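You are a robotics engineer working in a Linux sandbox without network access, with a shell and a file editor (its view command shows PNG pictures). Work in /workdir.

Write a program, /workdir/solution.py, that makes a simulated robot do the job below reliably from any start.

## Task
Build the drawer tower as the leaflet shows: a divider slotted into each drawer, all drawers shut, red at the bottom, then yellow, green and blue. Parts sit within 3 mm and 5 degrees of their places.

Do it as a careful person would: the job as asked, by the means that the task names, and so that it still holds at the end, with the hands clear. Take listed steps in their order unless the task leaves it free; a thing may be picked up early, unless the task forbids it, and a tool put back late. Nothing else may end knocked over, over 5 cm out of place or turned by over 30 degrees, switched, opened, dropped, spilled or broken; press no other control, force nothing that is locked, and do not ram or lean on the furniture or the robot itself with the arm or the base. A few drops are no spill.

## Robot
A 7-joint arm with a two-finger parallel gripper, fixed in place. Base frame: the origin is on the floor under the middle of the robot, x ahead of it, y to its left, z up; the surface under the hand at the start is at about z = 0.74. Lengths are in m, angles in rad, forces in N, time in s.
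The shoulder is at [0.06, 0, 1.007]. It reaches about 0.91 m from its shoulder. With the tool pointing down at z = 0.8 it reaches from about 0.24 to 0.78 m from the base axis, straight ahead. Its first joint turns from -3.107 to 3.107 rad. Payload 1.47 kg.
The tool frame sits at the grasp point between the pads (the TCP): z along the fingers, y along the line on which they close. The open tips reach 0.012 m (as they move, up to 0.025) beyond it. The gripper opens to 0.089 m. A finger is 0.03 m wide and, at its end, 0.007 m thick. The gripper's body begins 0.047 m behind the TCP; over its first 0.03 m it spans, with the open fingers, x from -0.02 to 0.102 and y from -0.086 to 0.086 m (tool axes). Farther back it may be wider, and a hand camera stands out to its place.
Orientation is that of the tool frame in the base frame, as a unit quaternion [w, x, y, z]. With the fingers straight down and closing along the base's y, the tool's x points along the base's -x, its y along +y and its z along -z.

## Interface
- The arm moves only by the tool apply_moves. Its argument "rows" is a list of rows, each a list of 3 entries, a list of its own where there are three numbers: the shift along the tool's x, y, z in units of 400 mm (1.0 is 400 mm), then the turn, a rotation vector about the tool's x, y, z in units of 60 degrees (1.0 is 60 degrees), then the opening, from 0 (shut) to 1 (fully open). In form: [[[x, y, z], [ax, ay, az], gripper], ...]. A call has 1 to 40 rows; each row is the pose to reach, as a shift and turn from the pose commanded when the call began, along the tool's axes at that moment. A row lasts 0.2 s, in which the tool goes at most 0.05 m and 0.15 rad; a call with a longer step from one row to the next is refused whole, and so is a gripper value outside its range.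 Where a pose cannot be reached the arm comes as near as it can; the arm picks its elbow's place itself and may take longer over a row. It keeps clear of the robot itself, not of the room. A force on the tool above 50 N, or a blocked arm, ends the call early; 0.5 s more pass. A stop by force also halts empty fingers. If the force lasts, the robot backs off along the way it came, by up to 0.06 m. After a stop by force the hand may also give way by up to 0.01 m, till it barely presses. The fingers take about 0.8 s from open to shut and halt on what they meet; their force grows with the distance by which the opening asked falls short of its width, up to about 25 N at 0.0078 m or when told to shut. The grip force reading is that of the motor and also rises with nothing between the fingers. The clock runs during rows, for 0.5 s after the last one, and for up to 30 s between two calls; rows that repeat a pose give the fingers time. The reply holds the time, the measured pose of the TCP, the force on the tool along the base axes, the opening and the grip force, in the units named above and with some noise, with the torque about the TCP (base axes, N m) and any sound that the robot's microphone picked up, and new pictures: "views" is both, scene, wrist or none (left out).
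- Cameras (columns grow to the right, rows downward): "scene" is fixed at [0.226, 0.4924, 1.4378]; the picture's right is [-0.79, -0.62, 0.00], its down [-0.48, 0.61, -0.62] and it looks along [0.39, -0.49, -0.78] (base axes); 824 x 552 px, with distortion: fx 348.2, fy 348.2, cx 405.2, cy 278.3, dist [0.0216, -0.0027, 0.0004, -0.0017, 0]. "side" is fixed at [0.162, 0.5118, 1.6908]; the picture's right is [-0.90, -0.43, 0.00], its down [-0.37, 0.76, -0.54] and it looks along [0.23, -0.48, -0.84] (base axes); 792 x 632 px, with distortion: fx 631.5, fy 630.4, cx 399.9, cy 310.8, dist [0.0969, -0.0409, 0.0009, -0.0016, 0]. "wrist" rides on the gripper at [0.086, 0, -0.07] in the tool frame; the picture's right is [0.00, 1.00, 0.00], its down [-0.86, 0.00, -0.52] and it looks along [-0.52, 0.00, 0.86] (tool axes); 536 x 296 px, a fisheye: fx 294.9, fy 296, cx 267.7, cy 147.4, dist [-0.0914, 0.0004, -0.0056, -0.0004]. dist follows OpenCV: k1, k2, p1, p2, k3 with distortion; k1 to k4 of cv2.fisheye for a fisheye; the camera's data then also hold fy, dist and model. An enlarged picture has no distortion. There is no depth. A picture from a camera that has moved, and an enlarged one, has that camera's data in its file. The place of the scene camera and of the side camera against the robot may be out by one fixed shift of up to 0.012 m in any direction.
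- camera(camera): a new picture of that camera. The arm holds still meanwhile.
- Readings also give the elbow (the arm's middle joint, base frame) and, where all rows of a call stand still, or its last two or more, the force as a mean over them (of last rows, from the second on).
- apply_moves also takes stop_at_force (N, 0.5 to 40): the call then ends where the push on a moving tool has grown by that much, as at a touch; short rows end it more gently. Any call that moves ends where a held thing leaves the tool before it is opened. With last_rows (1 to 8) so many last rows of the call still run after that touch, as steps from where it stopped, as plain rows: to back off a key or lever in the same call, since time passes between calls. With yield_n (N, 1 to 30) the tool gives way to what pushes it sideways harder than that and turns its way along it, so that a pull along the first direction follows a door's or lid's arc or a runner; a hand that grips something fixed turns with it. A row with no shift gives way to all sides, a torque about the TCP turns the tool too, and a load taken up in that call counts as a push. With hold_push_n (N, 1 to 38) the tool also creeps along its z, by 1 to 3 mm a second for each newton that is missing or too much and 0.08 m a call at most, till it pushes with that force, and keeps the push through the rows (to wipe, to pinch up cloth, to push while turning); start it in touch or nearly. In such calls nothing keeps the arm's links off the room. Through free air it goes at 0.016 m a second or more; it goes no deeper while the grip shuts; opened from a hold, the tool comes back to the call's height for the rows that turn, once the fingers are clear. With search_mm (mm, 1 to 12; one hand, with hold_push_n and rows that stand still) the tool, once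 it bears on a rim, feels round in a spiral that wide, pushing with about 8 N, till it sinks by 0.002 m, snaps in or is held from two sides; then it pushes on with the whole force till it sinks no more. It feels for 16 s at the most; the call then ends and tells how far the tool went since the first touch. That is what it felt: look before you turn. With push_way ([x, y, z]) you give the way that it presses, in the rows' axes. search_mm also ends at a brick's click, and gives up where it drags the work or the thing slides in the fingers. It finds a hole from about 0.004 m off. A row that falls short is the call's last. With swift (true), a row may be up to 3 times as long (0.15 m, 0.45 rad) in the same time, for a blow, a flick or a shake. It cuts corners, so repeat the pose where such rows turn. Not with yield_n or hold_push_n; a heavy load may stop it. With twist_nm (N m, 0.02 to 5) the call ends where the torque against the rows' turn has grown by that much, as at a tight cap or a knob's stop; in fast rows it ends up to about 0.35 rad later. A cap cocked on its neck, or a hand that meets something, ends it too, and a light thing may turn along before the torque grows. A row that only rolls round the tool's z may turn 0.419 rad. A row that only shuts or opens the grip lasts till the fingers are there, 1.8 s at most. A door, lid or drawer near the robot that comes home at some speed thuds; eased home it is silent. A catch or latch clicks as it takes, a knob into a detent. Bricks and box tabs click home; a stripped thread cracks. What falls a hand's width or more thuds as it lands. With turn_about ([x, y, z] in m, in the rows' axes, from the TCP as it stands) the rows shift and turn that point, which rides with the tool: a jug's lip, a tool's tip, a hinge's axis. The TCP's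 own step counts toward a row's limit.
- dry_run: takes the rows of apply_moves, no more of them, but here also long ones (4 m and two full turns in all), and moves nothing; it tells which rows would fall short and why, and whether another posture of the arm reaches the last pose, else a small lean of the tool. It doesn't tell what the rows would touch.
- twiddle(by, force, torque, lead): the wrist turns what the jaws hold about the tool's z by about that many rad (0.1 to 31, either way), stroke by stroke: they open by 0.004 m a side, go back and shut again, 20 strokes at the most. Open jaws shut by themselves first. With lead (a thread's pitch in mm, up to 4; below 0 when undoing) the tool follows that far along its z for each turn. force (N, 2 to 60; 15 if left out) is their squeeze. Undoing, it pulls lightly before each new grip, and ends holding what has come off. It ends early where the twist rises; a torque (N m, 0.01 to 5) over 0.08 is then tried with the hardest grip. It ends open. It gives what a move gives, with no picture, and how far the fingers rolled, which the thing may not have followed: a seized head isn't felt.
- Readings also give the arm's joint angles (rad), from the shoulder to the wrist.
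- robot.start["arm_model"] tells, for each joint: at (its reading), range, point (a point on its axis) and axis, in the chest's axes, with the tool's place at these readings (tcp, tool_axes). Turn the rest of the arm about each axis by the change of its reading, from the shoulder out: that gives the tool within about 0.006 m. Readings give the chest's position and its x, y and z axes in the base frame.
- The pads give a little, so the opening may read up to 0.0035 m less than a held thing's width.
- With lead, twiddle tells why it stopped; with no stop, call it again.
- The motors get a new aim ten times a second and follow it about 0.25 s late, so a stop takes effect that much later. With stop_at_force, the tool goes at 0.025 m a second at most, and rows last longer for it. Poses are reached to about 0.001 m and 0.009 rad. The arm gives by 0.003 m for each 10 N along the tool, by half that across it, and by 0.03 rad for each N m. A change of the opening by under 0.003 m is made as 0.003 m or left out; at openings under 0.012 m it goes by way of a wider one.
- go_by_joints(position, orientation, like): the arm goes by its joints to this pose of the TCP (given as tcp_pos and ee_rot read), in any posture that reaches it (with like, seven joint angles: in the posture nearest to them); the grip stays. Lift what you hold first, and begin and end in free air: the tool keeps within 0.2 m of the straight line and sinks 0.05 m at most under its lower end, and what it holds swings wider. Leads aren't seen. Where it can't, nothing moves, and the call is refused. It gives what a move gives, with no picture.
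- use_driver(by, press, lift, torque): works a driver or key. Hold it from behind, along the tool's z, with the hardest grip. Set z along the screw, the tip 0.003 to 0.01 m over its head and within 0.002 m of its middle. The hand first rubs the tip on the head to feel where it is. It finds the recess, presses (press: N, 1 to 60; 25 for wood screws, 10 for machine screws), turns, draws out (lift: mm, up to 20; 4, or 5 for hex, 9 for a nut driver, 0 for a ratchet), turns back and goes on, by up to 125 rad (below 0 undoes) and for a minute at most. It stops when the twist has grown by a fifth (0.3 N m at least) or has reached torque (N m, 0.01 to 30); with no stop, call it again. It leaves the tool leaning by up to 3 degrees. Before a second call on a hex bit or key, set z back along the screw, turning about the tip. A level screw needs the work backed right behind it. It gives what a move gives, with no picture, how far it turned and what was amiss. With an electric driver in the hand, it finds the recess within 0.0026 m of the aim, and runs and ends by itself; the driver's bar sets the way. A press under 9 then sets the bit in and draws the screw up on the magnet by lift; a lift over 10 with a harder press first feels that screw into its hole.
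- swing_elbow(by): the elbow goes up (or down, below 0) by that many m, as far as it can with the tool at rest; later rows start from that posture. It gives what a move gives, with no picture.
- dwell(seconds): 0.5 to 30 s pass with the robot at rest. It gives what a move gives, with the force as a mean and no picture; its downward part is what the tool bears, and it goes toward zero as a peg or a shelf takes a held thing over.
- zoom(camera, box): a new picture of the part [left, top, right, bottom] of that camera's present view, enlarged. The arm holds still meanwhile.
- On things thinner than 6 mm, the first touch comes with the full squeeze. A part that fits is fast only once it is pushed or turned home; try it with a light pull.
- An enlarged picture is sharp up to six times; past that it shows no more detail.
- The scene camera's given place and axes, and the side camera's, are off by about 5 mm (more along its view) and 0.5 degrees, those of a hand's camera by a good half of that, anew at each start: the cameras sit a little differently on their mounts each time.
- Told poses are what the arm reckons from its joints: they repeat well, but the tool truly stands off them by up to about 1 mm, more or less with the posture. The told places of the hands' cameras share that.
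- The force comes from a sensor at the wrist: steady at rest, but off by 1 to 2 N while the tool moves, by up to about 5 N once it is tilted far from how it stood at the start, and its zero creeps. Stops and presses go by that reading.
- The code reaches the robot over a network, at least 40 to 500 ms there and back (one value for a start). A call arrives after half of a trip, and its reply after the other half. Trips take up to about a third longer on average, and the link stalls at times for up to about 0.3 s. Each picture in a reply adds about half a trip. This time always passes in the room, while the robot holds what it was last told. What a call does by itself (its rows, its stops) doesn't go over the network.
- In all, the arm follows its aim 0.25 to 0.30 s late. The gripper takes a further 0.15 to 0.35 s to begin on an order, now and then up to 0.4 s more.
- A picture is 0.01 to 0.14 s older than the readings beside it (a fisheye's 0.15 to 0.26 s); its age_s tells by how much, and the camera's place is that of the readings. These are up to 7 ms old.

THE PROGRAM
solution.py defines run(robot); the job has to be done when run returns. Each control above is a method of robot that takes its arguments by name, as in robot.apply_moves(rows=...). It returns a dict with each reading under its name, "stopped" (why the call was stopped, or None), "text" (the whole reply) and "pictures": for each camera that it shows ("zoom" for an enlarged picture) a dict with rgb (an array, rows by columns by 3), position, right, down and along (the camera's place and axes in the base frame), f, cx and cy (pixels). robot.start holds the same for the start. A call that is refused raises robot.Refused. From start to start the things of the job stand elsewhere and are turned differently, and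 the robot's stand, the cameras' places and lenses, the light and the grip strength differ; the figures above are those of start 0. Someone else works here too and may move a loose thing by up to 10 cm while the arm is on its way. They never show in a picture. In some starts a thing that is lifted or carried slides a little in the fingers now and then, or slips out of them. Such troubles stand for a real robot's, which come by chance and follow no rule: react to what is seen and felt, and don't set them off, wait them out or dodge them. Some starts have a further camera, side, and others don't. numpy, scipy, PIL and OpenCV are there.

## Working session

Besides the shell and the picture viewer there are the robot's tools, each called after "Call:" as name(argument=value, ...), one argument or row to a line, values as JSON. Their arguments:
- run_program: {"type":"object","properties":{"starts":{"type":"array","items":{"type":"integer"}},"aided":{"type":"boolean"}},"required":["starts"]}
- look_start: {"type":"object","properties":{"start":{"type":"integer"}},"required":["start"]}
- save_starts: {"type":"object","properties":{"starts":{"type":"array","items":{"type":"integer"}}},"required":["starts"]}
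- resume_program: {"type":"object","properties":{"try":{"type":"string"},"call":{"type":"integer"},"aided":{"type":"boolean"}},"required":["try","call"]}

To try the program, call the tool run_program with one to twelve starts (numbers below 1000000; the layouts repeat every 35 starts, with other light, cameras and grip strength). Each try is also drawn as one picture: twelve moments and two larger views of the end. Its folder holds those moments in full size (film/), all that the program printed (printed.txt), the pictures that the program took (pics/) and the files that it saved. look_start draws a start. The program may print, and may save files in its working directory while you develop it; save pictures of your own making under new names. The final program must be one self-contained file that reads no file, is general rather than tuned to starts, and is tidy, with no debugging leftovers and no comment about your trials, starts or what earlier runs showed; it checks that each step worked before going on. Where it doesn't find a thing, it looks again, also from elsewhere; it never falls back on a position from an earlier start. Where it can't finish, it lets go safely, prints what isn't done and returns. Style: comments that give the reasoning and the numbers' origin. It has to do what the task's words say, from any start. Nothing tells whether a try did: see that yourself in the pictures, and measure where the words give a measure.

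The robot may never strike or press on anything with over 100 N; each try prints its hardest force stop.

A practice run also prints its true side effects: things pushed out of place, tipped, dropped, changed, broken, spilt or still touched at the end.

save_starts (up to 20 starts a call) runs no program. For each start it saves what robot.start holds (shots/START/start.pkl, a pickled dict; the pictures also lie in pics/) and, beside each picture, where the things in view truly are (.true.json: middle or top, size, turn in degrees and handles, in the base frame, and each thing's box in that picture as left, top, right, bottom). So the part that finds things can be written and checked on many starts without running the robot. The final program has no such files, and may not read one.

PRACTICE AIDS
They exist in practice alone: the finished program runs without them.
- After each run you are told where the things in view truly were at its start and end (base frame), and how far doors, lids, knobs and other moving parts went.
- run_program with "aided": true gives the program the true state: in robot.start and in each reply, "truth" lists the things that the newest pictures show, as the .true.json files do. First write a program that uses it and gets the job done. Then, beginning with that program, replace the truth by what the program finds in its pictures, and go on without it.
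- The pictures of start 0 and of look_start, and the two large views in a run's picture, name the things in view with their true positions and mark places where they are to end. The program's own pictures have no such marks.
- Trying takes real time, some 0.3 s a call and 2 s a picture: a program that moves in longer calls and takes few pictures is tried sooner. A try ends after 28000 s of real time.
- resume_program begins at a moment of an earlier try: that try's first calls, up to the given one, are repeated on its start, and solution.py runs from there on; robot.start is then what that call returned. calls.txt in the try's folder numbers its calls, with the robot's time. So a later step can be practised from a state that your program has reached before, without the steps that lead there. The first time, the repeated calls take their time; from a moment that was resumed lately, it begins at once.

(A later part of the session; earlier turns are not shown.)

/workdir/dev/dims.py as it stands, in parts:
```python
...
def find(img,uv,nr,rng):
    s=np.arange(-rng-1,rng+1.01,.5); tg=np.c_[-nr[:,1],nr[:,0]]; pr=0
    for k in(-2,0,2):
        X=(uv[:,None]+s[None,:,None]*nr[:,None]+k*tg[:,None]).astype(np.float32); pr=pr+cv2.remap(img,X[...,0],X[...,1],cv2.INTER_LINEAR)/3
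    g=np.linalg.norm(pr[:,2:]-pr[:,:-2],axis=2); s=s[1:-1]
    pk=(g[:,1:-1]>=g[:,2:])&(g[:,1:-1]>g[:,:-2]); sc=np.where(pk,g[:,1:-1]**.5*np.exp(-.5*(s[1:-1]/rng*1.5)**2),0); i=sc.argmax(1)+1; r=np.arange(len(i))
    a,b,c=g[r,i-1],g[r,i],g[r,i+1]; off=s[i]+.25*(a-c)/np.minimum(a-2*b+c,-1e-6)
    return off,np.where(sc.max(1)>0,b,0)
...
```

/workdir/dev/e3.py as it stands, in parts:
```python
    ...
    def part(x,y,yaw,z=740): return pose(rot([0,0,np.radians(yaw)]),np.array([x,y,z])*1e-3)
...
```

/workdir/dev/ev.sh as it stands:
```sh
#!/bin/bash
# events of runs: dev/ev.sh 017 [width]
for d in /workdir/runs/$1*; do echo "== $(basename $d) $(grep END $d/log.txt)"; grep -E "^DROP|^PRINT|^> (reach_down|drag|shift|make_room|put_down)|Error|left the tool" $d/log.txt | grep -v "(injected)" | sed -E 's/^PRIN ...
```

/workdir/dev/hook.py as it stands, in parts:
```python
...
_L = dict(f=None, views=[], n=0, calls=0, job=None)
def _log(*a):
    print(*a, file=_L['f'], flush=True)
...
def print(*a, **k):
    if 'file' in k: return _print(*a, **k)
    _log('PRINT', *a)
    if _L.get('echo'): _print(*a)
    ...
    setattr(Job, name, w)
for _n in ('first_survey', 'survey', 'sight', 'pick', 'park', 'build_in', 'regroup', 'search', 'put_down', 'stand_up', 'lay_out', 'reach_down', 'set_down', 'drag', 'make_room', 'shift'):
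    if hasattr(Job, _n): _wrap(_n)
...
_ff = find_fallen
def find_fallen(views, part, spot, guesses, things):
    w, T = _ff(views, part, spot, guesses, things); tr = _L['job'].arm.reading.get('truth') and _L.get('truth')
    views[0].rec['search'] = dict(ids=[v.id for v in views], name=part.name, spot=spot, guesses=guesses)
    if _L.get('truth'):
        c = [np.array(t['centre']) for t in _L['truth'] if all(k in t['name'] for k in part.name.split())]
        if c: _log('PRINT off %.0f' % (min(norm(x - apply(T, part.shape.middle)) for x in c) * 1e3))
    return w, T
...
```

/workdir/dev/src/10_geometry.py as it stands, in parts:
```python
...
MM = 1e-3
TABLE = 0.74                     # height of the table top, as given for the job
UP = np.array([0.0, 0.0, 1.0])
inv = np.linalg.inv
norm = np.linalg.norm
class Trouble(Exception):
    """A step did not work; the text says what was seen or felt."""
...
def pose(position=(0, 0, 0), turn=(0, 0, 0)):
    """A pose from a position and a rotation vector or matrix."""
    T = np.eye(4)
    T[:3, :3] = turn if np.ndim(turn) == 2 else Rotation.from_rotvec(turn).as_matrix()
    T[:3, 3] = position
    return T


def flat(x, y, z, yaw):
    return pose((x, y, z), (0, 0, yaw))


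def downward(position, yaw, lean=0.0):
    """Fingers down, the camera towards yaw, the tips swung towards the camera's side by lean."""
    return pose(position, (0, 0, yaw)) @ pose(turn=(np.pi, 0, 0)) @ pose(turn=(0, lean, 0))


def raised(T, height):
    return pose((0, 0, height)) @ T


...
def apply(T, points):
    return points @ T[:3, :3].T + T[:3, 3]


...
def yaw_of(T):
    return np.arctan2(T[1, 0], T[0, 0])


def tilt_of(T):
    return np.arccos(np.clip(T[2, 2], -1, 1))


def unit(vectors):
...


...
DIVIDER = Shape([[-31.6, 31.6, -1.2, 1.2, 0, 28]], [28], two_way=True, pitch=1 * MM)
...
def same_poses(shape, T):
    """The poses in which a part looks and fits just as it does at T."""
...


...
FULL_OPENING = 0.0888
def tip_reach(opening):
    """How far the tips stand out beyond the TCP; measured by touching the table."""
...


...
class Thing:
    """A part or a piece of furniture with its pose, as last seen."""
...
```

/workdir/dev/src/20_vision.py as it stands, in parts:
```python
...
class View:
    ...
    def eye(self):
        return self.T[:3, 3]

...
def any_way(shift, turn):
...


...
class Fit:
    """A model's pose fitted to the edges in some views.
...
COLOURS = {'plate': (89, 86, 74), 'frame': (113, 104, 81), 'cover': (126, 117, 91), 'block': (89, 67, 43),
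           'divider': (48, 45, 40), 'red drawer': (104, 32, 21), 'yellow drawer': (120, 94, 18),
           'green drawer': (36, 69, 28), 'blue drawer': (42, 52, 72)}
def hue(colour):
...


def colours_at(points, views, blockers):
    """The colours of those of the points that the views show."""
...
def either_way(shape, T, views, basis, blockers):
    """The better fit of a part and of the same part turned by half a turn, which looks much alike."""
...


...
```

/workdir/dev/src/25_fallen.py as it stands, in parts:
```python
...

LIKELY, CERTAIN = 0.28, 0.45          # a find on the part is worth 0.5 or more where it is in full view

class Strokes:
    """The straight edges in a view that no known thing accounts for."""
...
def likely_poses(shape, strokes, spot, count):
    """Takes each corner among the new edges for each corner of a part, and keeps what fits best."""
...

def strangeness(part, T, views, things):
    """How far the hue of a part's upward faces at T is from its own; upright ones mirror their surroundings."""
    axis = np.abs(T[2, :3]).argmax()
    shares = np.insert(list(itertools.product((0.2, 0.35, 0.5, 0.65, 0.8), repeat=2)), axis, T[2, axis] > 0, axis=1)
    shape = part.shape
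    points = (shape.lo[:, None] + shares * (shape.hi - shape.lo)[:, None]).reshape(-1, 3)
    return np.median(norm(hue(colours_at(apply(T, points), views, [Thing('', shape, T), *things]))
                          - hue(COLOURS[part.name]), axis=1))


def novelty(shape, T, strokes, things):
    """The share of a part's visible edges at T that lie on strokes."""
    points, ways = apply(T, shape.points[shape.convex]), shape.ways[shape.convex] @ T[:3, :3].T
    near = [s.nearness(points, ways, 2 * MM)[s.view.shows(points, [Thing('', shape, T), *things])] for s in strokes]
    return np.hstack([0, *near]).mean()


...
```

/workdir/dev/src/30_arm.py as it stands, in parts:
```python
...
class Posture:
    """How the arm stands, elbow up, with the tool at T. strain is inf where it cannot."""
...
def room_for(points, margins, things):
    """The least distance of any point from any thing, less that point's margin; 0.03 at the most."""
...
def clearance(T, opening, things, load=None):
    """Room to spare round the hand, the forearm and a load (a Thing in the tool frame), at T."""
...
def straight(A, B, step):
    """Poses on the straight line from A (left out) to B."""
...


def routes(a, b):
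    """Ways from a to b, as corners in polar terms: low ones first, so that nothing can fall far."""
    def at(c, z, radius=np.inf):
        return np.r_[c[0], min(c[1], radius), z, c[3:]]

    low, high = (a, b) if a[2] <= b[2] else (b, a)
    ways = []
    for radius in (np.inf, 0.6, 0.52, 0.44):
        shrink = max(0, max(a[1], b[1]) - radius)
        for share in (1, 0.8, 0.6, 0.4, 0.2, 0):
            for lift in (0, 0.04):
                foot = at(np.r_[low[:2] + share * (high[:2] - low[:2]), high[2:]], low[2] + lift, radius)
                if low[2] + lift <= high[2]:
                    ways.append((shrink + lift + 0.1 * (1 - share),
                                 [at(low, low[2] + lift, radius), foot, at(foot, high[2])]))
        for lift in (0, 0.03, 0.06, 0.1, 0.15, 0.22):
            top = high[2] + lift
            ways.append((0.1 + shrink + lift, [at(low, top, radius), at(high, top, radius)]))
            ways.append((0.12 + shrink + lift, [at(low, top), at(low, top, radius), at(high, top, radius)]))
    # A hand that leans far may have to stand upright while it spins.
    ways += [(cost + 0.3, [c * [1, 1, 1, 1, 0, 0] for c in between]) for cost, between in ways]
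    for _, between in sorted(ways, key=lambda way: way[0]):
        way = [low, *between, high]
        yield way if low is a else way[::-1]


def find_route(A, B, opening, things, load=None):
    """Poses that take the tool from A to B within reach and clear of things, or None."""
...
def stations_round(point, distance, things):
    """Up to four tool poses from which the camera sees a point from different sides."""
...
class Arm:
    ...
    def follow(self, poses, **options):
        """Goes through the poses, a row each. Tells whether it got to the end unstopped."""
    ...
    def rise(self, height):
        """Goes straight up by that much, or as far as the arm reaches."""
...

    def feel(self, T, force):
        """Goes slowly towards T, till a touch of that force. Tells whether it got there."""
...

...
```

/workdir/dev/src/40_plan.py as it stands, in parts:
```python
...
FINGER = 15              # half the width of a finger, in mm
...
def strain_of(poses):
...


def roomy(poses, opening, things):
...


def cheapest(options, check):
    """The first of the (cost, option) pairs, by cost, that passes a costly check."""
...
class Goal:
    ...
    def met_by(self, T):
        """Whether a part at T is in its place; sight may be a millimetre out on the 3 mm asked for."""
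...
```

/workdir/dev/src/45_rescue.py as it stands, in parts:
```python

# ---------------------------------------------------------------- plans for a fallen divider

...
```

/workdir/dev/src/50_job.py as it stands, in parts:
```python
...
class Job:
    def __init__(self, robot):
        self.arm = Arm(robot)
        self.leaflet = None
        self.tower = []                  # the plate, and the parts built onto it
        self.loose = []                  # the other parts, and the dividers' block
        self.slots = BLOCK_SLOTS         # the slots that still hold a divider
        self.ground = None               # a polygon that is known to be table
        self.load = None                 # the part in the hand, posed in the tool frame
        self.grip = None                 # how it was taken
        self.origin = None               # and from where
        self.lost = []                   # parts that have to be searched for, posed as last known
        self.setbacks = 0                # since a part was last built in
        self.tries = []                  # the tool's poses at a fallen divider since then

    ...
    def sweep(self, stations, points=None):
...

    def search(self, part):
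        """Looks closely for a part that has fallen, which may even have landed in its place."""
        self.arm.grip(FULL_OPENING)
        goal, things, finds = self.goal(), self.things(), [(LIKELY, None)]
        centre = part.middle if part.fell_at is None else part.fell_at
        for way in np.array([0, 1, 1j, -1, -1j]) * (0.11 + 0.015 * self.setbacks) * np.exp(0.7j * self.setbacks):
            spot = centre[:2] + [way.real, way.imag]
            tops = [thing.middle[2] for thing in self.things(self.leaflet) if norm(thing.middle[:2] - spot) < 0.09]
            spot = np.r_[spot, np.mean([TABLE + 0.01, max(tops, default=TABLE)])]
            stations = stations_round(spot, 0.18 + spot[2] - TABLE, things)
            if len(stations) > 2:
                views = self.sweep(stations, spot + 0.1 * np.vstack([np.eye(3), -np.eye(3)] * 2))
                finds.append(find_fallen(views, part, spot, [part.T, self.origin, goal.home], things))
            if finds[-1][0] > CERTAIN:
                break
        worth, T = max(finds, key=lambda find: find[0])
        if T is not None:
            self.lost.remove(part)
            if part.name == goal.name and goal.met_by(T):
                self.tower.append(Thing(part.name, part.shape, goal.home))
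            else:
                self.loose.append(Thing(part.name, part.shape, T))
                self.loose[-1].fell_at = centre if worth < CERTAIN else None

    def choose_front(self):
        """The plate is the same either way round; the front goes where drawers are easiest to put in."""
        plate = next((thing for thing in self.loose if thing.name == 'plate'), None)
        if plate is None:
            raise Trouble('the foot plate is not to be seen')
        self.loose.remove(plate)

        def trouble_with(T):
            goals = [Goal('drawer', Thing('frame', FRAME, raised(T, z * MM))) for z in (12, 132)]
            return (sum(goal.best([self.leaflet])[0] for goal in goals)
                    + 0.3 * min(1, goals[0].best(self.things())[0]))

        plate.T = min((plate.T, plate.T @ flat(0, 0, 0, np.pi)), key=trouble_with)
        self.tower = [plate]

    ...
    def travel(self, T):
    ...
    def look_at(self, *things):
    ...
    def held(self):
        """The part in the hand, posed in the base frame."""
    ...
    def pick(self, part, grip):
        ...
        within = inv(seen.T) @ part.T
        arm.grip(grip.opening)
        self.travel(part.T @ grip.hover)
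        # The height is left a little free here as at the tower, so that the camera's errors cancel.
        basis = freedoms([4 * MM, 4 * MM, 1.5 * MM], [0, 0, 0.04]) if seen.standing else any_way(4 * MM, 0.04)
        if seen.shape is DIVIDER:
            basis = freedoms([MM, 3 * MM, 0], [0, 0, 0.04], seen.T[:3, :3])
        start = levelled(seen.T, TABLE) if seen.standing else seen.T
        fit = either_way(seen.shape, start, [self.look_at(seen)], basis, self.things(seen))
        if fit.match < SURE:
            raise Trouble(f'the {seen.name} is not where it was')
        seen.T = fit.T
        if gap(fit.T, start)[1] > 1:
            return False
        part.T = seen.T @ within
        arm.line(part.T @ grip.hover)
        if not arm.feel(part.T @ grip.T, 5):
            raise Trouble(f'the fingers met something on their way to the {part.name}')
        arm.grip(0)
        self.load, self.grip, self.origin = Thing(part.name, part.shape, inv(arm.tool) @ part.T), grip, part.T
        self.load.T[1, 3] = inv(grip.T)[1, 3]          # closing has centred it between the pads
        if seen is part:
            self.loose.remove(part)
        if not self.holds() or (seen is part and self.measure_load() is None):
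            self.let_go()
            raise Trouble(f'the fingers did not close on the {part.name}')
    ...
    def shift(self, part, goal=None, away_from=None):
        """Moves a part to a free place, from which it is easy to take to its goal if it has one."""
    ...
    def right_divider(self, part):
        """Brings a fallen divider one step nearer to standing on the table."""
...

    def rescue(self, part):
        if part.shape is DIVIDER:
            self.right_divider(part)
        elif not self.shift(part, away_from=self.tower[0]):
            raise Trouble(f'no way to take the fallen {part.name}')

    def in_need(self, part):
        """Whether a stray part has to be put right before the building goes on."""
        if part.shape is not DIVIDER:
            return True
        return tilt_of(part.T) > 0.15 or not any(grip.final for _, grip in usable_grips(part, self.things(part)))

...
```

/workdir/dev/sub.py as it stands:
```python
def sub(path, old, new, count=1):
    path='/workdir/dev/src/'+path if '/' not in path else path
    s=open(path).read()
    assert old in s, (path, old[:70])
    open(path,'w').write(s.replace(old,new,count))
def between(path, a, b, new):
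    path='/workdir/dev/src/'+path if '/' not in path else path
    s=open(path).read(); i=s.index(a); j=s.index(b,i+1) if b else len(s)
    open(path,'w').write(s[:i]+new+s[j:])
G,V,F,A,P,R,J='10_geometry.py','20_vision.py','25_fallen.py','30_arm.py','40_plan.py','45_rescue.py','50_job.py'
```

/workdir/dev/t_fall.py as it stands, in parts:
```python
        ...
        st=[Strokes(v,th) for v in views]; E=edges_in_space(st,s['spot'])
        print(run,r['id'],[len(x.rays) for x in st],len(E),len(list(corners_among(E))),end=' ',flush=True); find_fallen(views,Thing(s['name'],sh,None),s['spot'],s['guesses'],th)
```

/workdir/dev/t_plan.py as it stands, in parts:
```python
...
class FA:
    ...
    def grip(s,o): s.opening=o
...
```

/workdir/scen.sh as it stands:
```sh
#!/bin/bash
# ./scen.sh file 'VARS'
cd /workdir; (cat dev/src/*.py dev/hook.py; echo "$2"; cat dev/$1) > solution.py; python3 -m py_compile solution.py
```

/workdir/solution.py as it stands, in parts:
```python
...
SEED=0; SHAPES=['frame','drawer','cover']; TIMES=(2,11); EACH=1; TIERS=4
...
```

```bash
cd /workdir/dev; python3 - <<'EOF'
from sub import *
sub(A, "for lift in (0, 0.03, 0.06, 0.1, 0.15, 0.22):", "for lift in (0, 0.015, 0.03, 0.06, 0.1, 0.15, 0.22):")

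# colours measured on the part itself
between(F, "def strangeness(", "def novelty(", '''def face_hues(shape, T, views, things):
    """The hues on the upward faces of a part at T; upright faces mirror their surroundings."""
    axis = np.abs(T[2, :3]).argmax()
    shares = np.insert(list(itertools.product((0.2, 0.35, 0.5, 0.65, 0.8), repeat=2)), axis, T[2, axis] > 0, axis=1)
    points = (shape.lo[:, None] + shares * (shape.hi - shape.lo)[:, None]).reshape(-1, 3)
    return hue(colours_at(apply(T, points), views, [Thing('', shape, T), *things]))


''')
between(F, "def find_fallen(", None, '''def find_fallen(views, shape, own_hue, spot, guesses, things):
    """The best pose for a part that has fallen near a spot, however it lies, as (worth, pose)."""
    strokes = [Strokes(view, things) for view in views]

    def worth(fit):
        # A shadow has the part's outline, but not its colour; and two things cannot be in one place.
        strange = np.median(norm(face_hues(shape, fit.T, views, things) - own_hue, axis=1))
        points = apply(fit.T, shape.surface)
        sunk = max(TABLE - points[:, 2].min(), -room_for(points, np.zeros(len(points)), things) / 2, 2 * MM)
        taken = any(thing.shape is shape and norm(thing.middle - points.mean(0)) < 0.015 for thing in things)
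        fit.parts = (fit.match, novelty(shape, fit.T, strokes, things), fit.seen / len(views), strange, sunk * 1e3)  # DEBUG
        return ((fit.match + novelty(shape, fit.T, strokes, things)) / 2 * (fit.seen / len(views)) ** 0.25
                - 0.6 * strange - 30 * (sunk - 2 * MM) - taken)

    def best_of(starts, shift, turn):
        return max((Fit(shape, T, views, any_way(shift, turn), things) for T in starts), key=worth)

    fit = best_of(likely_poses(shape, strokes, spot, 16) + guesses, 4 * MM, 0.08)
    # Its body has the same outline after half a turn about any of its axes.
    middle = pose(shape.body.mean(0))
    fit = best_of([fit.T @ middle @ pose(turn=np.pi * axis) @ inv(middle) for axis in np.eye(4)[:, :3]], 3 * MM, 0.04)
    print('found', 'w %.2f' % worth(fit), 'm %.2f n %.2f s %.2f c %.2f k %.1f' % fit.parts, 'tilt %.2f' % tilt_of(min(same_poses(shape, fit.T), key=tilt_of)), np.round(apply(fit.T, shape.middle) * 1e3))  # DEBUG
    return worth(fit), min(same_poses(shape, fit.T), key=tilt_of)
''')
sub(F, "LIKELY, CERTAIN = 0.28, 0.45          # a find on the part is worth 0.5 or more where it is in full view",
 "# A find on the part is worth 0.5 or more where it is in full view, and one off it under 0.4.\nFAINT, LIKELY, CERTAIN = 0.15, 0.3, 0.45")
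between(J, "    def search(self, part):", "    def choose_front", '''    def look_round(self, spot, part, guesses):
        """The best find of a part in views from all sides of a spot, as (worth, pose)."""
        things = self.things()
        tops = [thing.middle[2] for thing in self.things(self.leaflet) if norm(thing.middle[:2] - spot[:2]) < 0.09]
        spot = np.r_[spot[:2], np.mean([TABLE + 0.01, max(tops, default=TABLE)])]
        stations = stations_round(spot, 0.18 + spot[2] - TABLE, things)
        if len(stations) < 3:
            return 0, None
        views = self.sweep(stations, spot + 0.1 * np.vstack([np.eye(3), -np.eye(3)] * 2))
        return find_fallen(views, part.shape, self.hues[part.name], spot, guesses, things)

    def search(self, part):
        """Looks closely for a part that has fallen, which may even have landed in its place."""
        self.arm.grip(FULL_OPENING)
        goal, finds = self.goal(), [(LIKELY, None)]
        centre = part.middle if part.fell_at is None else part.fell_at
        for way in np.array([0, 1, 1j, -1, -1j]) * (0.11 + 0.015 * self.setbacks) * np.exp(0.7j * self.setbacks):
            spot = centre + [way.real, way.imag, 0]
            worth, T = self.look_round(spot, part, [part.T, self.origin, goal.home])
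            # A find at the rim of the pictures gets a square look of its own.
            if FAINT < worth < CERTAIN and norm((apply(T, part.shape.middle) - spot)[:2]) > 0.05:
                worth, T = self.look_round(apply(T, part.shape.middle), part, [T])
            finds.append((worth, T))
            if worth > CERTAIN:
                break
        worth, T = max(finds, key=lambda find: find[0])
        if T is not None:
            self.lost.remove(part)
            if part.name == goal.name and goal.met_by(T):
                self.tower.append(Thing(part.name, part.shape, goal.home))
            else:
                self.loose.append(Thing(part.name, part.shape, T))
                self.loose[-1].fell_at = centre if worth < CERTAIN else None

''')
sub(J, """        self.setbacks = 0                # since""", """        self.hues = {name: hue(colour) for name, colour in COLOURS.items()}      # renewed at each pick
        self.setbacks = 0                # since""")
sub(J, """        fit = either_way(seen.shape, start, [self.look_at(seen)], basis, self.things(seen))
""", """        views = [self.look_at(seen)]
        fit = either_way(seen.shape, start, views, basis, self.things(seen))
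""")
sub(J, """        part.T = seen.T @ within
        arm.line""", """        part.T = seen.T @ within
        if part.shape is not DIVIDER:
            self.hues[part.name] = np.median(face_hues(part.shape, part.T, views, self.things(part)), 0)
        arm.line""")

# toppling
s=open('/workdir/dev/src/45_rescue.py').read()
s=s.replace("plans for a fallen divider","plans for fallen parts")
s+='''

def plan_topple(part, things):
    """Where shut fingers begin and end a push that tips a part from its side onto its floor; or None."""
    way = -unit(part.T[:3, 2] * [1, 1, 0])
    level = pose(part.middle, np.c_[way, np.cross(UP, way), UP])
    points = apply(inv(level) @ part.T, part.shape.surface)
    # It is pushed 15 mm under its top, and falls by itself before that is 15 mm beyond its floor.
    height = points[np.abs(points[:, 1]) < FINGER * MM, 2].max() - 0.015
    options = []
    for yaw, lean in itertools.product(np.arange(0, 2 * np.pi, np.pi / 4), (0, 0.3, 0.6)):
        ends = [downward(apply(level, np.array([x, 0, height])), yaw_of(level) + yaw, lean) @ pose((0, 0, -tip_reach(0)))
                for x in (points[:, 0].min() - 0.03, points[:, 0].max() + 0.015)]
        options.append((strain_of(ends) + lean, ends))
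    return cheapest(options, lambda start, end: roomy([start, raised(start, 0.04)], 0, things + [part])
                    and roomy(straight(start, end, 0.01), 0, things))[1]
'''
open('/workdir/dev/src/45_rescue.py','w').write(s)
between(J, "    def rescue(self, part):", "    def in_need", '''    def topple(self, part):
        """Tips a part that has landed on its side back onto its floor."""
        arm, plan = self.arm, abs(part.T[2, 2]) < 0.35 and plan_topple(part, self.things(part))
        if not plan:
            return False
        start, end = plan
        arm.grip(0)
        self.travel(raised(start, 0.04))
        self.loose.remove(part)
        self.lost.append(part)
        if arm.feel(start, 3):
            arm.feel(end, 4)
        arm.rise(0.06)
        part.T = pose(0.5 * (end - start)[:3, 3]) @ part.T
        self.search(part)
        return True

    def rescue(self, part):
        if part.shape is DIVIDER:
            self.right_divider(part)
        elif not (self.topple(part) or self.shift(part, away_from=self.tower[0]) or self.shift(part)):
            raise Trouble(f'no way to take the fallen {part.name}')

''')
s=open('/workdir/dev/hook.py').read()
s=s.replace("def find_fallen(views, part, spot, guesses, things):\n    w, T = _ff(views, part, spot, guesses, things); tr = _L['job'].arm.reading.get('truth') and _L.get('truth')",
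"def find_fallen(views, shape, own, spot, guesses, things):\n    part = _sys._getframe(1).f_locals['part']; w, T = _ff(views, shape, own, spot, guesses, things)")
s=s.replace("spot=spot, guesses=guesses)","spot=spot, guesses=guesses, own=own)").replace("'drag', 'make_room'","'drag', 'topple', 'make_room'")
open('/workdir/dev/hook.py','w').write(s)
s=open('/workdir/dev/t_fall.py').read()
s=s.replace("find_fallen(views,Thing(s['name'],sh,None),s['spot']","find_fallen(views,sh,s.get('own',hue(COLOURS[s['name']])),s['spot']")
open('/workdir/dev/t_fall.py','w').write(s)
EOF
sed -i 's/(reach_down|drag|shift|make_room|put_down)/(reach_down|drag|shift|make_room|put_down)/; s/s\/found divider\/f\//s\/found w\/f\//' ev.sh
cat > scen_tumble.py <<'EOF'

# ======== SCENARIO: the real job; the named parts are rolled over and let go from a height ========
# SEED; SHAPES; ROLL (range); HEIGHT (range); TIERS
STEPS = STEPS[:3 * TIERS] + (['cover'] if TIERS == 4 else [])
_I = dict(done=set(), dice=None)
_bi = Job.build_in
def _b(self, goal, seat):
    key = len(self.tower); arm = self.arm
    if any(s in goal.name for s in SHAPES) and key not in _I['done']:
        _I['done'].add(key); d = _I['dice'] = _I['dice'] or np.random.default_rng(int(abs(self.tower[0].T[0, 3]) * 1e3) + SEED)
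        for _ in range(400):
            m = self.held().middle; a = d.uniform(0, 6.3); ang = d.uniform(*ROLL)
            p = np.r_[m[:2] + d.uniform(-.08, .08, 2), TABLE + d.uniform(*HEIGHT)]
            T = pose(p, ang * np.array([np.cos(a), np.sin(a), 0])) @ flat(0, 0, 0, d.uniform(-1, 1)) @ pose(-m) @ arm.aim
            if Posture(T).strain < .2 and T[2, 2] < 0 and clearance(T, 0, self.things(), self.load) > .01 and cv2.pointPolygonTest(self.ground, tuple(map(float, p[:2])), False) > 0 and find_route(arm.aim, T, 0, self.things(), self.load):
                self.travel(T); arm.grip(self.grip.width + .03); arm.follow([arm.aim] * 4); arm.grip(0)
                _log('DROP', goal.name, 'tilt %.1f' % ang, p * 1e3); raise Trouble('injected')
    _bi(self, goal, seat)
Job.build_in = _b
EOF
cd ..; ./scen.sh scen_tumble.py "SEED=0; SHAPES=['frame','drawer']; ROLL=(.9,1.5); HEIGHT=(.1,.16); TIERS=2"
```

```text
(no output)
```

Call:
run_program(
  starts=[0,5,9,14],
  aided=true,
)

```text
start 0: the program ran to its end; ended at 1091 s after 518 calls; force stops 0; side effects: none; picture: runs/025_start0/film.png
truly, at the start (base frame, m): weighted foot plate middle [0.597, 0.064, 0.749], turned -155.0 degrees; tier frame middle [0.429, 0.179, 0.763], turned -90.0 degrees; red stacking drawer middle [0.653, -0.266, 0.757], turned 22.0 degrees; black divider middle [0.343, -0.362, 0.758], turned -87.0 degrees; tier frame middle [0.43, 0.035, 0.763], turned 142.0 degrees; yellow stacking drawer middle [0.424, -0.12, 0.757], turned -87.0 degrees; black divider middle [0.379, -0.36, 0.758], turned -87.0 degrees; tier frame middle [0.606, 0.253, 0.763], turned 2.0 degrees; green stacking drawer middle [0.62, -0.092, 0.757], turned -88.0 degrees; black divider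 middle [0.415, -0.358, 0.758], turned -87.0 degrees; tier frame middle [0.459, 0.416, 0.763], turned -66.0 degrees; blue stacking drawer middle [0.403, -0.239, 0.757], turned -97.0 degrees; black divider middle [0.451, -0.356, 0.758], turned -87.0 degrees; tower top cover middle [0.603, -0.436, 0.754], turned 60.0 degrees; divider block middle [0.397, -0.359, 0.746], turned -87.0 degrees
truly, at the end (base frame, m): weighted foot plate middle [0.597, 0.064, 0.749], turned -155.0 degrees; tier frame middle [0.597, 0.065, 0.815], turned 25.0 degrees; red stacking drawer middle [0.602, 0.052, 0.772], turned 25.0 degrees; black divider middle [0.344, -0.362, 0.758], turned -87.0 degrees; tier frame middle [0.597, 0.064, 0.775], turned 25.0 degrees; yellow stacking drawer middle [0.603, 0.052, 0.812], turned 25.0 degrees; black divider middle [0.379, -0.36, 0.758], turned -87.0 degrees; tier frame middle [0.606, 0.253, 0.763], turned 2.0 degrees; green stacking drawer middle [0.62, -0.091, 0.757], turned -87.0 degrees; black divider middle [0.597, 0.065, 0.812], turned 24.0 degrees; tier frame middle [0.459, 0.416, 0.763], turned -66.0 degrees; blue stacking drawer middle [0.403, -0.239, 0.757], turned -97.0 degrees; black divider middle [0.596, 0.064, 0.772], turned 24.0 degrees; tower top cover middle [0.603, -0.436, 0.754], turned 60.0 degrees

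start 5: the program ran to its end; ended at 1458 s after 600 calls; force stops 0; side effects: none; picture: runs/025_start5/film.png
truly, at the start (base frame, m): weighted foot plate middle [0.65, 0.018, 0.749], turned 111.0 degrees; tier frame middle [0.494, 0.025, 0.763], turned -164.0 degrees; red stacking drawer middle [0.818, -0.26, 0.757], turned -135.0 degrees; black divider middle [0.441, -0.357, 0.758], turned -103.0 degrees; tier frame middle [0.666, 0.178, 0.763], turned -146.0 degrees; yellow stacking drawer middle [0.464, -0.112, 0.757], turned -87.0 degrees; black divider middle [0.477, -0.365, 0.758], turned -103.0 degrees; tier frame middle [0.491, 0.303, 0.763], turned 45.0 degrees; green stacking drawer middle [0.645, -0.139, 0.757], turned -89.0 degrees; black divider middle [0.512, -0.373, 0.758], turned -103.0 degrees; tier frame middle [0.642, 0.351, 0.763], turned -1.0 degrees; blue stacking drawer middle [0.443, -0.234, 0.757], turned -96.0 degrees; black divider middle [0.547, -0.382, 0.758], turned -103.0 degrees; tower top cover middle [0.678, -0.439, 0.754], turned 58.0 degrees; divider block middle [0.494, -0.369, 0.746], turned -103.0 degrees
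truly, at the end (base frame, m): weighted foot plate middle [0.65, 0.018, 0.749], turned 111.0 degrees; tier frame middle [0.65, 0.018, 0.775], turned -70.0 degrees; red stacking drawer middle [0.884, -0.308, 0.78], turned 161.0 degrees; black divider middle [0.441, -0.357, 0.758], turned -103.0 degrees; tier frame middle [0.666, 0.178, 0.763], turned -146.0 degrees; yellow stacking drawer middle [0.464, -0.112, 0.757], turned -87.0 degrees; black divider middle [0.477, -0.365, 0.758], turned -103.0 degrees; tier frame middle [0.491, 0.303, 0.763], turned 45.0 degrees; green stacking drawer middle [0.645, -0.139, 0.757], turned -89.0 degrees; black divider middle [0.512, -0.373, 0.758], turned -103.0 degrees; tier frame middle [0.642, 0.351, 0.763], turned -1.0 degrees; blue stacking drawer middle [0.443, -0.234, 0.757], turned -96.0 degrees; black divider middle [0.547, -0.382, 0.758], turned -103.0 degrees; tower top cover middle [0.678, -0.439, 0.754], turned 58.0 degrees

start 9: the program ran to its end; ended at 2827 s after 1193 calls; force stops 0; side effects: dt drawer1 on the floor; picture: runs/025_start9/film.png
truly, at the start (base frame, m): weighted foot plate middle [0.708, -0.09, 0.749], turned -74.0 degrees; tier frame middle [0.488, -0.062, 0.763], turned 92.0 degrees; red stacking drawer middle [0.721, -0.357, 0.757], turned -86.0 degrees; black divider middle [0.47, -0.456, 0.758], turned -106.0 degrees; tier frame middle [0.634, 0.095, 0.763], turned 177.0 degrees; yellow stacking drawer middle [0.504, -0.215, 0.757], turned -85.0 degrees; black divider middle [0.505, -0.465, 0.758], turned -106.0 degrees; tier frame middle [0.542, 0.266, 0.763], turned -25.0 degrees; green stacking drawer middle [0.671, -0.22, 0.757], turned -94.0 degrees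; black divider middle [0.539, -0.475, 0.758], turned -106.0 degrees; tier frame middle [0.717, 0.247, 0.763], turned -166.0 degrees; blue stacking drawer middle [0.539, -0.337, 0.757], turned -97.0 degrees; black divider middle [0.574, -0.484, 0.758], turned -106.0 degrees; tower top cover middle [0.735, -0.505, 0.754], turned -102.0 degrees
truly, at the end (base frame, m): weighted foot plate middle [0.709, -0.09, 0.749], turned -74.0 degrees; tier frame middle [0.709, -0.09, 0.775], turned -74.0 degrees; red stacking drawer middle [0.697, -0.094, 0.772], turned -74.0 degrees; black divider middle [0.47, -0.456, 0.758], turned -106.0 degrees; tier frame middle [0.638, 0.177, 0.763], turned -156.0 degrees; yellow stacking drawer middle [-0.332, -0.396, 0.017], turned -145.0 degrees; black divider middle [0.709, -0.09, 0.772], turned -74.0 degrees; tier frame middle [0.709, -0.09, 0.815], turned -74.0 degrees; green stacking drawer middle [0.671, -0.22, 0.757], turned -94.0 degrees; black divider middle [0.539, -0.475, 0.758], turned -106.0 degrees; tier frame middle [0.719, 0.251, 0.763], turned -165.0 degrees; blue stacking drawer middle [0.521, -0.335, 0.757], turned -95.0 degrees; black divider middle [0.574, -0.484, 0.758], turned -106.0 degrees; tower top cover middle [0.735, -0.505, 0.754], turned -102.0 degrees
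truly, parts that move: door lever turns from 0 (shut) to 40 (open) degrees: -0 at the start, -0 to -0 on the way, -0 at the end; door turns from 0 (shut) to 100 (open) degrees: 0 at the start, 0 to 0 on the way, 0 at the end

start 14: the program ran to its end; ended at 1205 s after 504 calls; force stops 0; side effects: none; picture: runs/025_start14/film.png
truly, at the start (base frame, m): weighted foot plate middle [0.687, 0.055, 0.749], turned -104.0 degrees; tier frame middle [0.521, 0.031, 0.763], turned -75.0 degrees; red stacking drawer middle [0.684, -0.255, 0.757], turned -99.0 degrees; black divider middle [0.437, -0.354, 0.758], turned -89.0 degrees; tier frame middle [0.672, 0.236, 0.763], turned -144.0 degrees; yellow stacking drawer middle [0.493, -0.103, 0.757], turned -84.0 degrees; black divider middle [0.473, -0.354, 0.758], turned -89.0 degrees; tier frame middle [0.509, 0.35, 0.763], turned -79.0 degrees; green stacking drawer middle [0.664, -0.112, 0.757], turned -82.0 degrees; black divider middle [0.509, -0.354, 0.758], turned -89.0 degrees; tier frame middle [0.506, 0.197, 0.763], turned 0.0 degrees; blue stacking drawer middle [0.514, -0.231, 0.757], turned -94.0 degrees; black divider middle [0.545, -0.353, 0.758], turned -89.0 degrees; tower top cover middle [0.757, -0.387, 0.754], turned 76.0 degrees; divider block middle [0.491, -0.354, 0.746], turned -89.0 degrees
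truly, at the end (base frame, m): weighted foot plate middle [0.687, 0.055, 0.749], turned -104.0 degrees; tier frame middle [0.688, 0.055, 0.775], turned -104.0 degrees; red stacking drawer middle [0.675, 0.057, 0.772], turned -104.0 degrees; black divider middle [0.436, -0.354, 0.758], turned -89.0 degrees; tier frame middle [0.688, 0.055, 0.815], turned -104.0 degrees; yellow stacking drawer middle [0.675, 0.058, 0.812], turned -104.0 degrees; black divider middle [0.472, -0.354, 0.758], turned -89.0 degrees; tier frame middle [0.509, 0.35, 0.763], turned -79.0 degrees; green stacking drawer middle [0.665, -0.113, 0.757], turned -82.0 degrees; black divider middle [0.687, 0.054, 0.812], turned -104.0 degrees; tier frame middle [0.506, 0.197, 0.763], turned 0.0 degrees; blue stacking drawer middle [0.514, -0.235, 0.757], turned -92.0 degrees; black divider middle [0.687, 0.054, 0.772], turned -104.0 degrees; tower top cover middle [0.757, -0.387, 0.754], turned 76.0 degrees
```

```bash
cd /workdir; sed -i 's/(reach_down|drag|shift|/(reach_down|drag|topple|shift|/' dev/ev.sh; dev/ev.sh 025 90
```

```text
== 025_start0 END 7 clock 1090.5 cpu 126

DROP frame tilt 1.3 [409.3 103.9 863.1];Setback: injected.;f 0.42 tilt 0.54 [399. 170. 795.];off 1;f 0.49 tilt 0.54 [399. 170. 795.];off 1;[topple];[shift];
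DROP red drawer tilt 1.2 [ 638.4 -211.8  861. ];Setback: injected.;f 0.47 tilt 0.34 [ 675. -163.  778.];off 1;[topple];[shift];Setback: something stands where the red drawer was to be put down.;[put_down];Setback: the fingers did not close on the red drawer.;
DROP frame tilt 1.1 [403.1 110.1 896.8];Setback: injected.;f 0.46 tilt 0.01 [329.  29. 764.];off 2;
DROP yellow drawer tilt 1.1 [385.  -61.7 866.2];Setback: injected.;f 0.42 tilt 0.01 [425.  46. 758.];off 2;f 0.46 tilt 0.00 [425.  46. 757.];off 2;The tower is built.;
== 025_start14 END 7 clock 1204.3 cpu 123

DROP frame tilt 1.3 [549.8   4.1 884.8];Setback: injected.;f 0.54 tilt 0.44 [576. -27. 781.];off 2;[topple];[shift];Setback: something stands where the frame was to be put down.;[put_down];
DROP red drawer tilt 1.4 [ 665.9 -276.1  854.8];Setback: injected.;f 0.47 tilt 1.57 [ 677. -275.  780.];off 1;[topple];f 0.47 tilt 0.19 [ 653. -319.  767.];off 1;[topple];[shift];Setback: something stands where the red drawer was to be put down.;[put_down];Setback: something stands where the red drawer was to be put down.;[put_down];Setback: something stands where the red drawer was to be put down.;[put_down];
DROP yellow drawer tilt 1.2 [ 491.1 -172.8  882.6];Setback: injected.;f 0.54 tilt 0.30 [ 501. -149.  776.];off 1;[topple];[shift];Setback: something stands where the yellow drawer was to be put down.;[put_down];Setback: something stands where the yellow drawer was to be put down.;[put_down];The tower is built.;
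== 025_start5 END 2 clock 1457.7 cpu 220

DROP frame tilt 1.5 [450.9 -26.  842.4];Setback: injected.;f 0.50 tilt 0.03 [427. -89. 798.];off 1;[topple];[shift];Setback: something stands where the frame was to be put down.;[put_down];Setback: the plate is no longer where it was.;[put_down];
NATURAL t=444;Setback: a move ended early: stopped in row 9: the held thing left the tool.;f 0.50 tilt 0.00 [ 819. -258.  757.];off 1;
DROP red drawer tilt 1.4 [ 776.7 -262.2  868.8];Setback: injected.;f 0.34 tilt 1.57 [ 883. -307.  780.];off 1;f 0.33 tilt 1.58 [ 883. -307.  780.];off 2;f -0.29 tilt 1.80 [ 659. -111.  811.];off 301;f -0.41 tilt 0.00 [ 644. -138.  758.];off 295;f -0.26 tilt 1.61 [ 687. -426.  805.];off 231;f 0.46 tilt 1.57 [ 883. -307.  780.];off 1;[topple];[shift];[shift];Setback: no way to take the fallen red drawer.;f 0.40 tilt 1.58 [ 883. -307.  780.];off 1;f 0.08 tilt 1.57 [ 885. -305.  779.];off 4;f 0.00 tilt 1.57 [ 884. -307.  777.];off 4;[topple];[shift];[shift];Setback: no way to take the fallen red drawer.;f 0.43 tilt 1.57 [ 883. -307.  780.];off 1;f 0.07 tilt 1.55 [ 883. -308.  781.];off 1;f -0.26 tilt 0.04 [ 678. -153.  797.];off 259;[topple];[shift];[shift];Setback: no way to take the fallen red drawer.;f 0.37 tilt 1.58 [ 883. -307.  780.];off 1;f -0.08 tilt 1.57 [ 884. -307.  781.];off 1;[topple];[shift];[shift];Setback: no way to take the fallen red drawer.;f 0.36 tilt 1.57 [ 883. -307.  780.];off 1;f -0.33 tilt 0.00 [ 644. -138.  757.];off 295;f -0.25 tilt 1.67 [ 666. -473.  796.];off 274;[topple];[shift];[shift];Setback: no way to take the fallen red drawer.;f 0.43 tilt 1.57 [ 883. -307.  780.];off 1;f -0.26 tilt 0.01 [ 673. -173.  785.];off 250;f -0.30 tilt 1.68 [ 658. -462.  783.];off 274;[topple];[shift];[shift];Setback: no way to take the fallen red drawer.;Not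 built in: red drawer, divider, frame, yellow drawer, divider.;
== 025_start9 END 5 clock 2826.5 cpu 429

DROP frame tilt 1.0 [ 481.7 -107.9  866.6];Setback: injected.;f 0.61 tilt 0.28 [ 479. -124.  781.];off 1;[topple];[shift];Setback: the red drawer is not where it was.;[shift];
DROP red drawer tilt 1.2 [ 633.4 -385.   854.8];Setback: injected.;f 0.47 tilt 0.01 [ 704. -370.  758.];off 2;
DROP frame tilt 1.1 [623.4 112.1 882.5];Setback: injected.;f 0.48 tilt 0.01 [639. 177. 764.];off 1;
DROP yellow drawer tilt 1.2 [ 474.3 -282.   882.5];Setback: injected.;f -0.54 tilt 1.84 [ 490. -296.  885.];off 1199;f -0.30 tilt 0.01 [ 673. -220.  758.];off 1261;f -0.50 tilt 1.47 [ 394. -207.  809.];off 1090;f -0.34 tilt 1.93 [ 481. -298.  814.];off 1143;f -0.45 tilt 3.05 [ 540. -336.  789.];off 1166;Setback: the fallen yellow drawer is not to be seen.;f -0.55 tilt 1.86 [ 489. -297.  885.];off 1199;f -0.51 tilt 1.05 [ 420. -128.  803.];off 1120;f -0.40 tilt 1.77 [ 407. -359.  808.];off 1083;f -0.77 tilt 0.00 [ 523. -335.  758.];off 1133;f -0.31 tilt 0.00 [ 673. -220.  758.];off 1261;Setback: the fallen yellow drawer is not to be seen.;f -0.58 tilt 0.01 [ 521. -219.  758.];off 1144;f -0.55 tilt 1.72 [394. -78. 777.];off 1098;f -0.55 tilt 1.20 [ 474. -283.  882.];off 1188;f -0.71 tilt 0.01 [ 523. -335.  758.];off 1133;f -0.27 tilt 0.01 [ 673. -220.  758.];off 1261;Setback: the fallen yellow drawer is not to be seen.;f -0.58 tilt 0.02 [ 525. -222.  757.];off 1146;f -0.38 tilt 1.86 [ 400. -322.  808.];off 1080;f -0.38 tilt 1.99 [ 516. -365.  809.];off 1161;f -0.33 tilt 0.00 [ 673. -220.  759.];off 1261;f -0.42 tilt 1.84 [ 653. -153.  810.];off 1287;Setback: the fallen yellow drawer is not to be seen.;f -0.60 tilt 0.03 [ 504. -223.  756.];off 1130;f -0.47 tilt 1.58 [ 398. -391.  803.];off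 1072;f -0.78 tilt 0.00 [ 523. -335.  759.];off 1133;f -0.26 tilt 0.00 [ 673. -220.  758.];off 1261;f -0.49 tilt 1.33 [402. -74. 808.];off 1126;Setback: the fallen yellow drawer is not to be seen.;f -0.58 tilt 0.02 [ 504. -224.  757.];off 1130;f -0.46 tilt 1.54 [ 422. -550.  805.];off 1101;f -0.36 tilt 1.68 [ 757. -448.  790.];off 1336;f -0.31 tilt 1.55 [ 662. -190.  805.];off 1286;f -0.49 tilt 1.57 [ 364. -275.  829.];off 1076;Setback: the fallen yellow drawer is not to be seen.;f -0.61 tilt 3.09 [ 505. -220.  756.];off 1130;f -0.43 tilt 1.87 [ 593. -485.  814.];off 1224;f -0.25 tilt 0.00 [ 673. -220.  757.];off 1260;f -0.54 tilt 1.49 [417.  -7. 807.];off 1156;f -0.48 tilt 1.62 [ 373. -365.  805.];off 1058;Setback: the fallen yellow drawer is not to be seen.;f -0.58 tilt 0.03 [ 522. -218.  759.];off 1145;f -0.53 tilt 3.11 [ 738. -539.  763.];off 1312;f -0.27 tilt 1.84 [ 658. -214.  814.];off 1284;f -0.52 tilt 1.00 [183. -92. 805.];off 989;f -0.41 tilt 1.69 [ 408. -442.  847.];off 1112;Setback: the fallen yellow drawer is not to be seen.;f -0.58 tilt 0.02 [ 522. -224.  758.];off 1143;f -0.28 tilt 0.00 [ 673. -220.  758.];off 1261;f -0.47 tilt 1.59 [419. -30. 807.];off 1150;f -0.46 tilt 1.57 [ 348. -318.  819.];off 1054;f -0.54 tilt 1.69 [ 429. -443.  806.];off 1098;Setback: the fallen yellow drawer is not to be seen.;Not built in: yellow drawer, divider.;
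```

```bash
cd /workdir; n=$(grep -n "DROP yellow" runs/025_start9/log.txt | cut -d: -f1); sed -n "$((n-5)),$((n+12))p" runs/025_start9/log.txt | cut -c1-200; echo; for n in $(grep -n "something stands" runs/025_start14/log.txt | cut -d: -f1 | sed -n '1p;2p;3p'); do sed -n "$((n-9)),$((n))p" runs/025_start14/log.txt | cut -c1-180; done
```

```text
    fit v[125] measure_load drawer m=0.62 seen=0.42 f=434 d [ 0.  -0.  -0.  -0.1  0.  -0. ]
  t=772 go/travel n=23 z=0.8753 err [-0.   0.  -0.4  1.2  2.8 -2.1] F [-0.2, -0.5, -1.0] w 0.024 j3 -0.24 j6 1.34 j7 1.17  
  t=773 grip/_b n=2 z=0.8753 err [-0.1  0.  -0.3  1.2  2.8 -2.1] F [-0.2, -0.7, -0.7] w 0.0536 j3 -0.24 j6 1.34 j7 1.17  
  t=775 _b/build n=4 z=0.8753 err [-0.1  0.  -0.3  1.2  2.8 -2.1] F [-0.2, -0.6, -0.5] w 0.0536 j3 -0.24 j6 1.34 j7 1.17  
  t=777 grip/_b n=2 z=0.8753 err [-0.1  0.  -0.3  1.2  2.8 -2.1] F [-0.2, -0.5, -0.4] w 0.0 j3 -0.24 j6 1.34 j7 1.17  
DROP yellow drawer tilt 1.2 [ 474.3 -282.   882.5]
PRINT Setback: injected.
> regroup cpu 96
  t=778 grip/free_hand n=2 z=0.8753 err [-0.1  0.  -0.3  1.2  2.8 -2.1] F [-0.2, -0.5, -0.6] w 0.0128 j3 -0.24 j6 1.34 j7 1.17  
  t=780 go/line n=7 z=0.9355 err [-0.3 -0.2 -0.1  1.2  2.8 -2.1] F [-0.4, -0.5, -0.7] w 0.0128 j3 -0.24 j6 1.43 j7 1.05  
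> search yellow drawer cpu 96
  t=782 grip/search n=2 z=0.9354 err [-0.2 -0.1 -0.2 -0.4  3.2 -2. ] F [-0.5, -0.4, -0.8] w 0.0888 j3 -0.24 j6 1.43 j7 1.05  
  t=788 go/travel n=25 z=0.9302 err [ 0.   0.4  0.2  0.7 -3.9 -3.1] F [0.0, -0.7, 0.4] w 0.0888 j3 -0.51 j6 1.01 j7 2.11  
  t=793 go/travel n=18 z=0.9301 err [ 0.3  0.1  0.1  1.2  1.6 -0.8] F [0.1, -0.6, 0.2] w 0.0888 j3 -0.39 j6 1.04 j7 0.64  
  t=797 go/travel n=18 z=0.9299 err [-0.1 -0.2 -0.1 -2.1  1.8 -4.8] F [0.1, -0.7, 0.3] w 0.0888 j3 -0.22 j6 1.04 j7 -0.74  
  t=802 go/travel n=18 z=0.9298 err [ 0.5  0.2 -0.2 -4.2 -1.5 -1.9] F [0.1, -1.0, 0.4] w 0.0888 j3 -0.12 j6 1.00 j7 -2.16  
PRINT found w -0.54 m 0.08 n 0.03 s 0.28 c 0.97 k 2.0 tilt 1.84 [ 490. -296.  885.]
PRINT off 1199

    fit v[34] measure_load frame m=0.63 seen=0.49 f=390 d [-0.  -0.  -0.  -0.2  0.   0.3]
> park  cpu 45
  t=254 go/travel n=11 z=0.8603 err [ 0.1 -0.2  0.1 -0.  -4.3 -3.7] F [0.3, 0.1, -0.8] w 0.0028 j3 0.49 j6 1.01 j7 0.07  
    fit v[35] measure_load frame m=0.71 seen=0.48 f=391 d [-0.7 -0.4  0.1 -2.1  0.   2.7]
    fit v[35] measure_load frame m=0.71 seen=0.48 f=391 d [-0.   0.   0.   0.2 -0.   0.4]
  t=257 go/line n=2 z=0.8603 err [-0.4  0.2  0.2 -0.  -2.2 -3.3] F [0.2, 0.2, -0.8] w 0.0028 j3 0.49 j6 1.01 j7 0.07  
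  t=260 feel/park n=20 z=0.8186 err [ 0.5 -0.4 36.5 -2.  -0.2 -3.3] F [0.1, 0.5, 0.7] w 0.0028 j3 0.46 j6 0.93 j7 0.08 stopped in row 13: the force on the tool changed by as much a
    fit v[36] measure_load frame m=0.69 seen=0.48 f=392 d [-0.7  0.5 -0.1  1.4 -0.   3. ]
    fit v[36] measure_load frame m=0.70 seen=0.48 f=392 d [-0.  -0.  -0.  -0.1  0.   0.2]
PRINT Setback: something stands where the frame was to be put down.
    fit v[81] measure_load drawer m=0.68 seen=0.42 f=408 d [ 0.   0.   0.   0.1  0.  -0.1]
> park  cpu 83
  t=592 go/travel n=8 z=0.8495 err [ 0.4  0.3  0.3  0.   1.3 -1.2] F [-0.1, 0.5, -0.4] w 0.0239 j3 0.07 j6 0.97 j7 -0.49  
    fit v[82] measure_load drawer m=0.66 seen=0.42 f=409 d [-0.6 -0.5 -0.3 -1.2 -0.  -0.4]
    fit v[82] measure_load drawer m=0.66 seen=0.42 f=409 d [ 0.   0.  -0.   0.1  0.  -0.2]
  t=595 go/line n=2 z=0.8492 err [-0.2  0.6 -0.1 -0.   2.5 -0.4] F [-0.1, 0.5, -0.3] w 0.0239 j3 0.07 j6 0.97 j7 -0.49  
  t=599 feel/park n=20 z=0.7904 err [-0.1  0.7 19.1  2.   4.5 -0.4] F [0.4, 0.4, -0.3] w 0.0239 j3 0.07 j6 0.85 j7 -0.48 stopped in row 17: the force on the tool changed by as much
    fit v[83] measure_load drawer m=0.67 seen=0.42 f=411 d [ 0.   1.1  1.7 17.5  0.  -0.7]
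    fit v[83] measure_load drawer m=0.67 seen=0.42 f=411 d [ 0.   0.   0.   0.5 -0.  -0.1]
PRINT Setback: something stands where the red drawer was to be put down.
> put_down cpu 83
> park  cpu 83
  t=606 go/travel n=10 z=0.8491 err [ 0.1 -0.8  0.   4.   1.1 -0.7] F [0.4, 0.4, -0.2] w 0.0239 j3 0.09 j6 0.82 j7 -0.39  
    fit v[84] measure_load drawer m=0.65 seen=0.42 f=401 d [-0.7 -0.4 -0.2  1.   0.   0.6]
    fit v[84] measure_load drawer m=0.65 seen=0.42 f=401 d [-0.   0.   0.   0.2  0.  -0.1]
  t=608 go/line n=2 z=0.8489 err [-0.  -1.2 -0.4  4.   0.1  0.6] F [0.2, -0.2, -0.5] w 0.0239 j3 0.09 j6 0.82 j7 -0.39  
  t=611 feel/park n=20 z=0.8054 err [ 0.3  0.  34.1  4.  -1.9  0.6] F [0.2, 0.4, 0.7] w 0.0239 j3 0.09 j6 0.71 j7 -0.38 stopped in row 13: the force on the tool changed by as much 
    fit v[85] measure_load drawer m=0.68 seen=0.41 f=403 d [-0.7  0.2  0.1 -1.4 -0.  -0.1]
    fit v[85] measure_load drawer m=0.68 seen=0.41 f=403 d [ 0.  -0.  -0.  -0.1  0.  -0.1]
PRINT Setback: something stands where the red drawer was to be put down.
```

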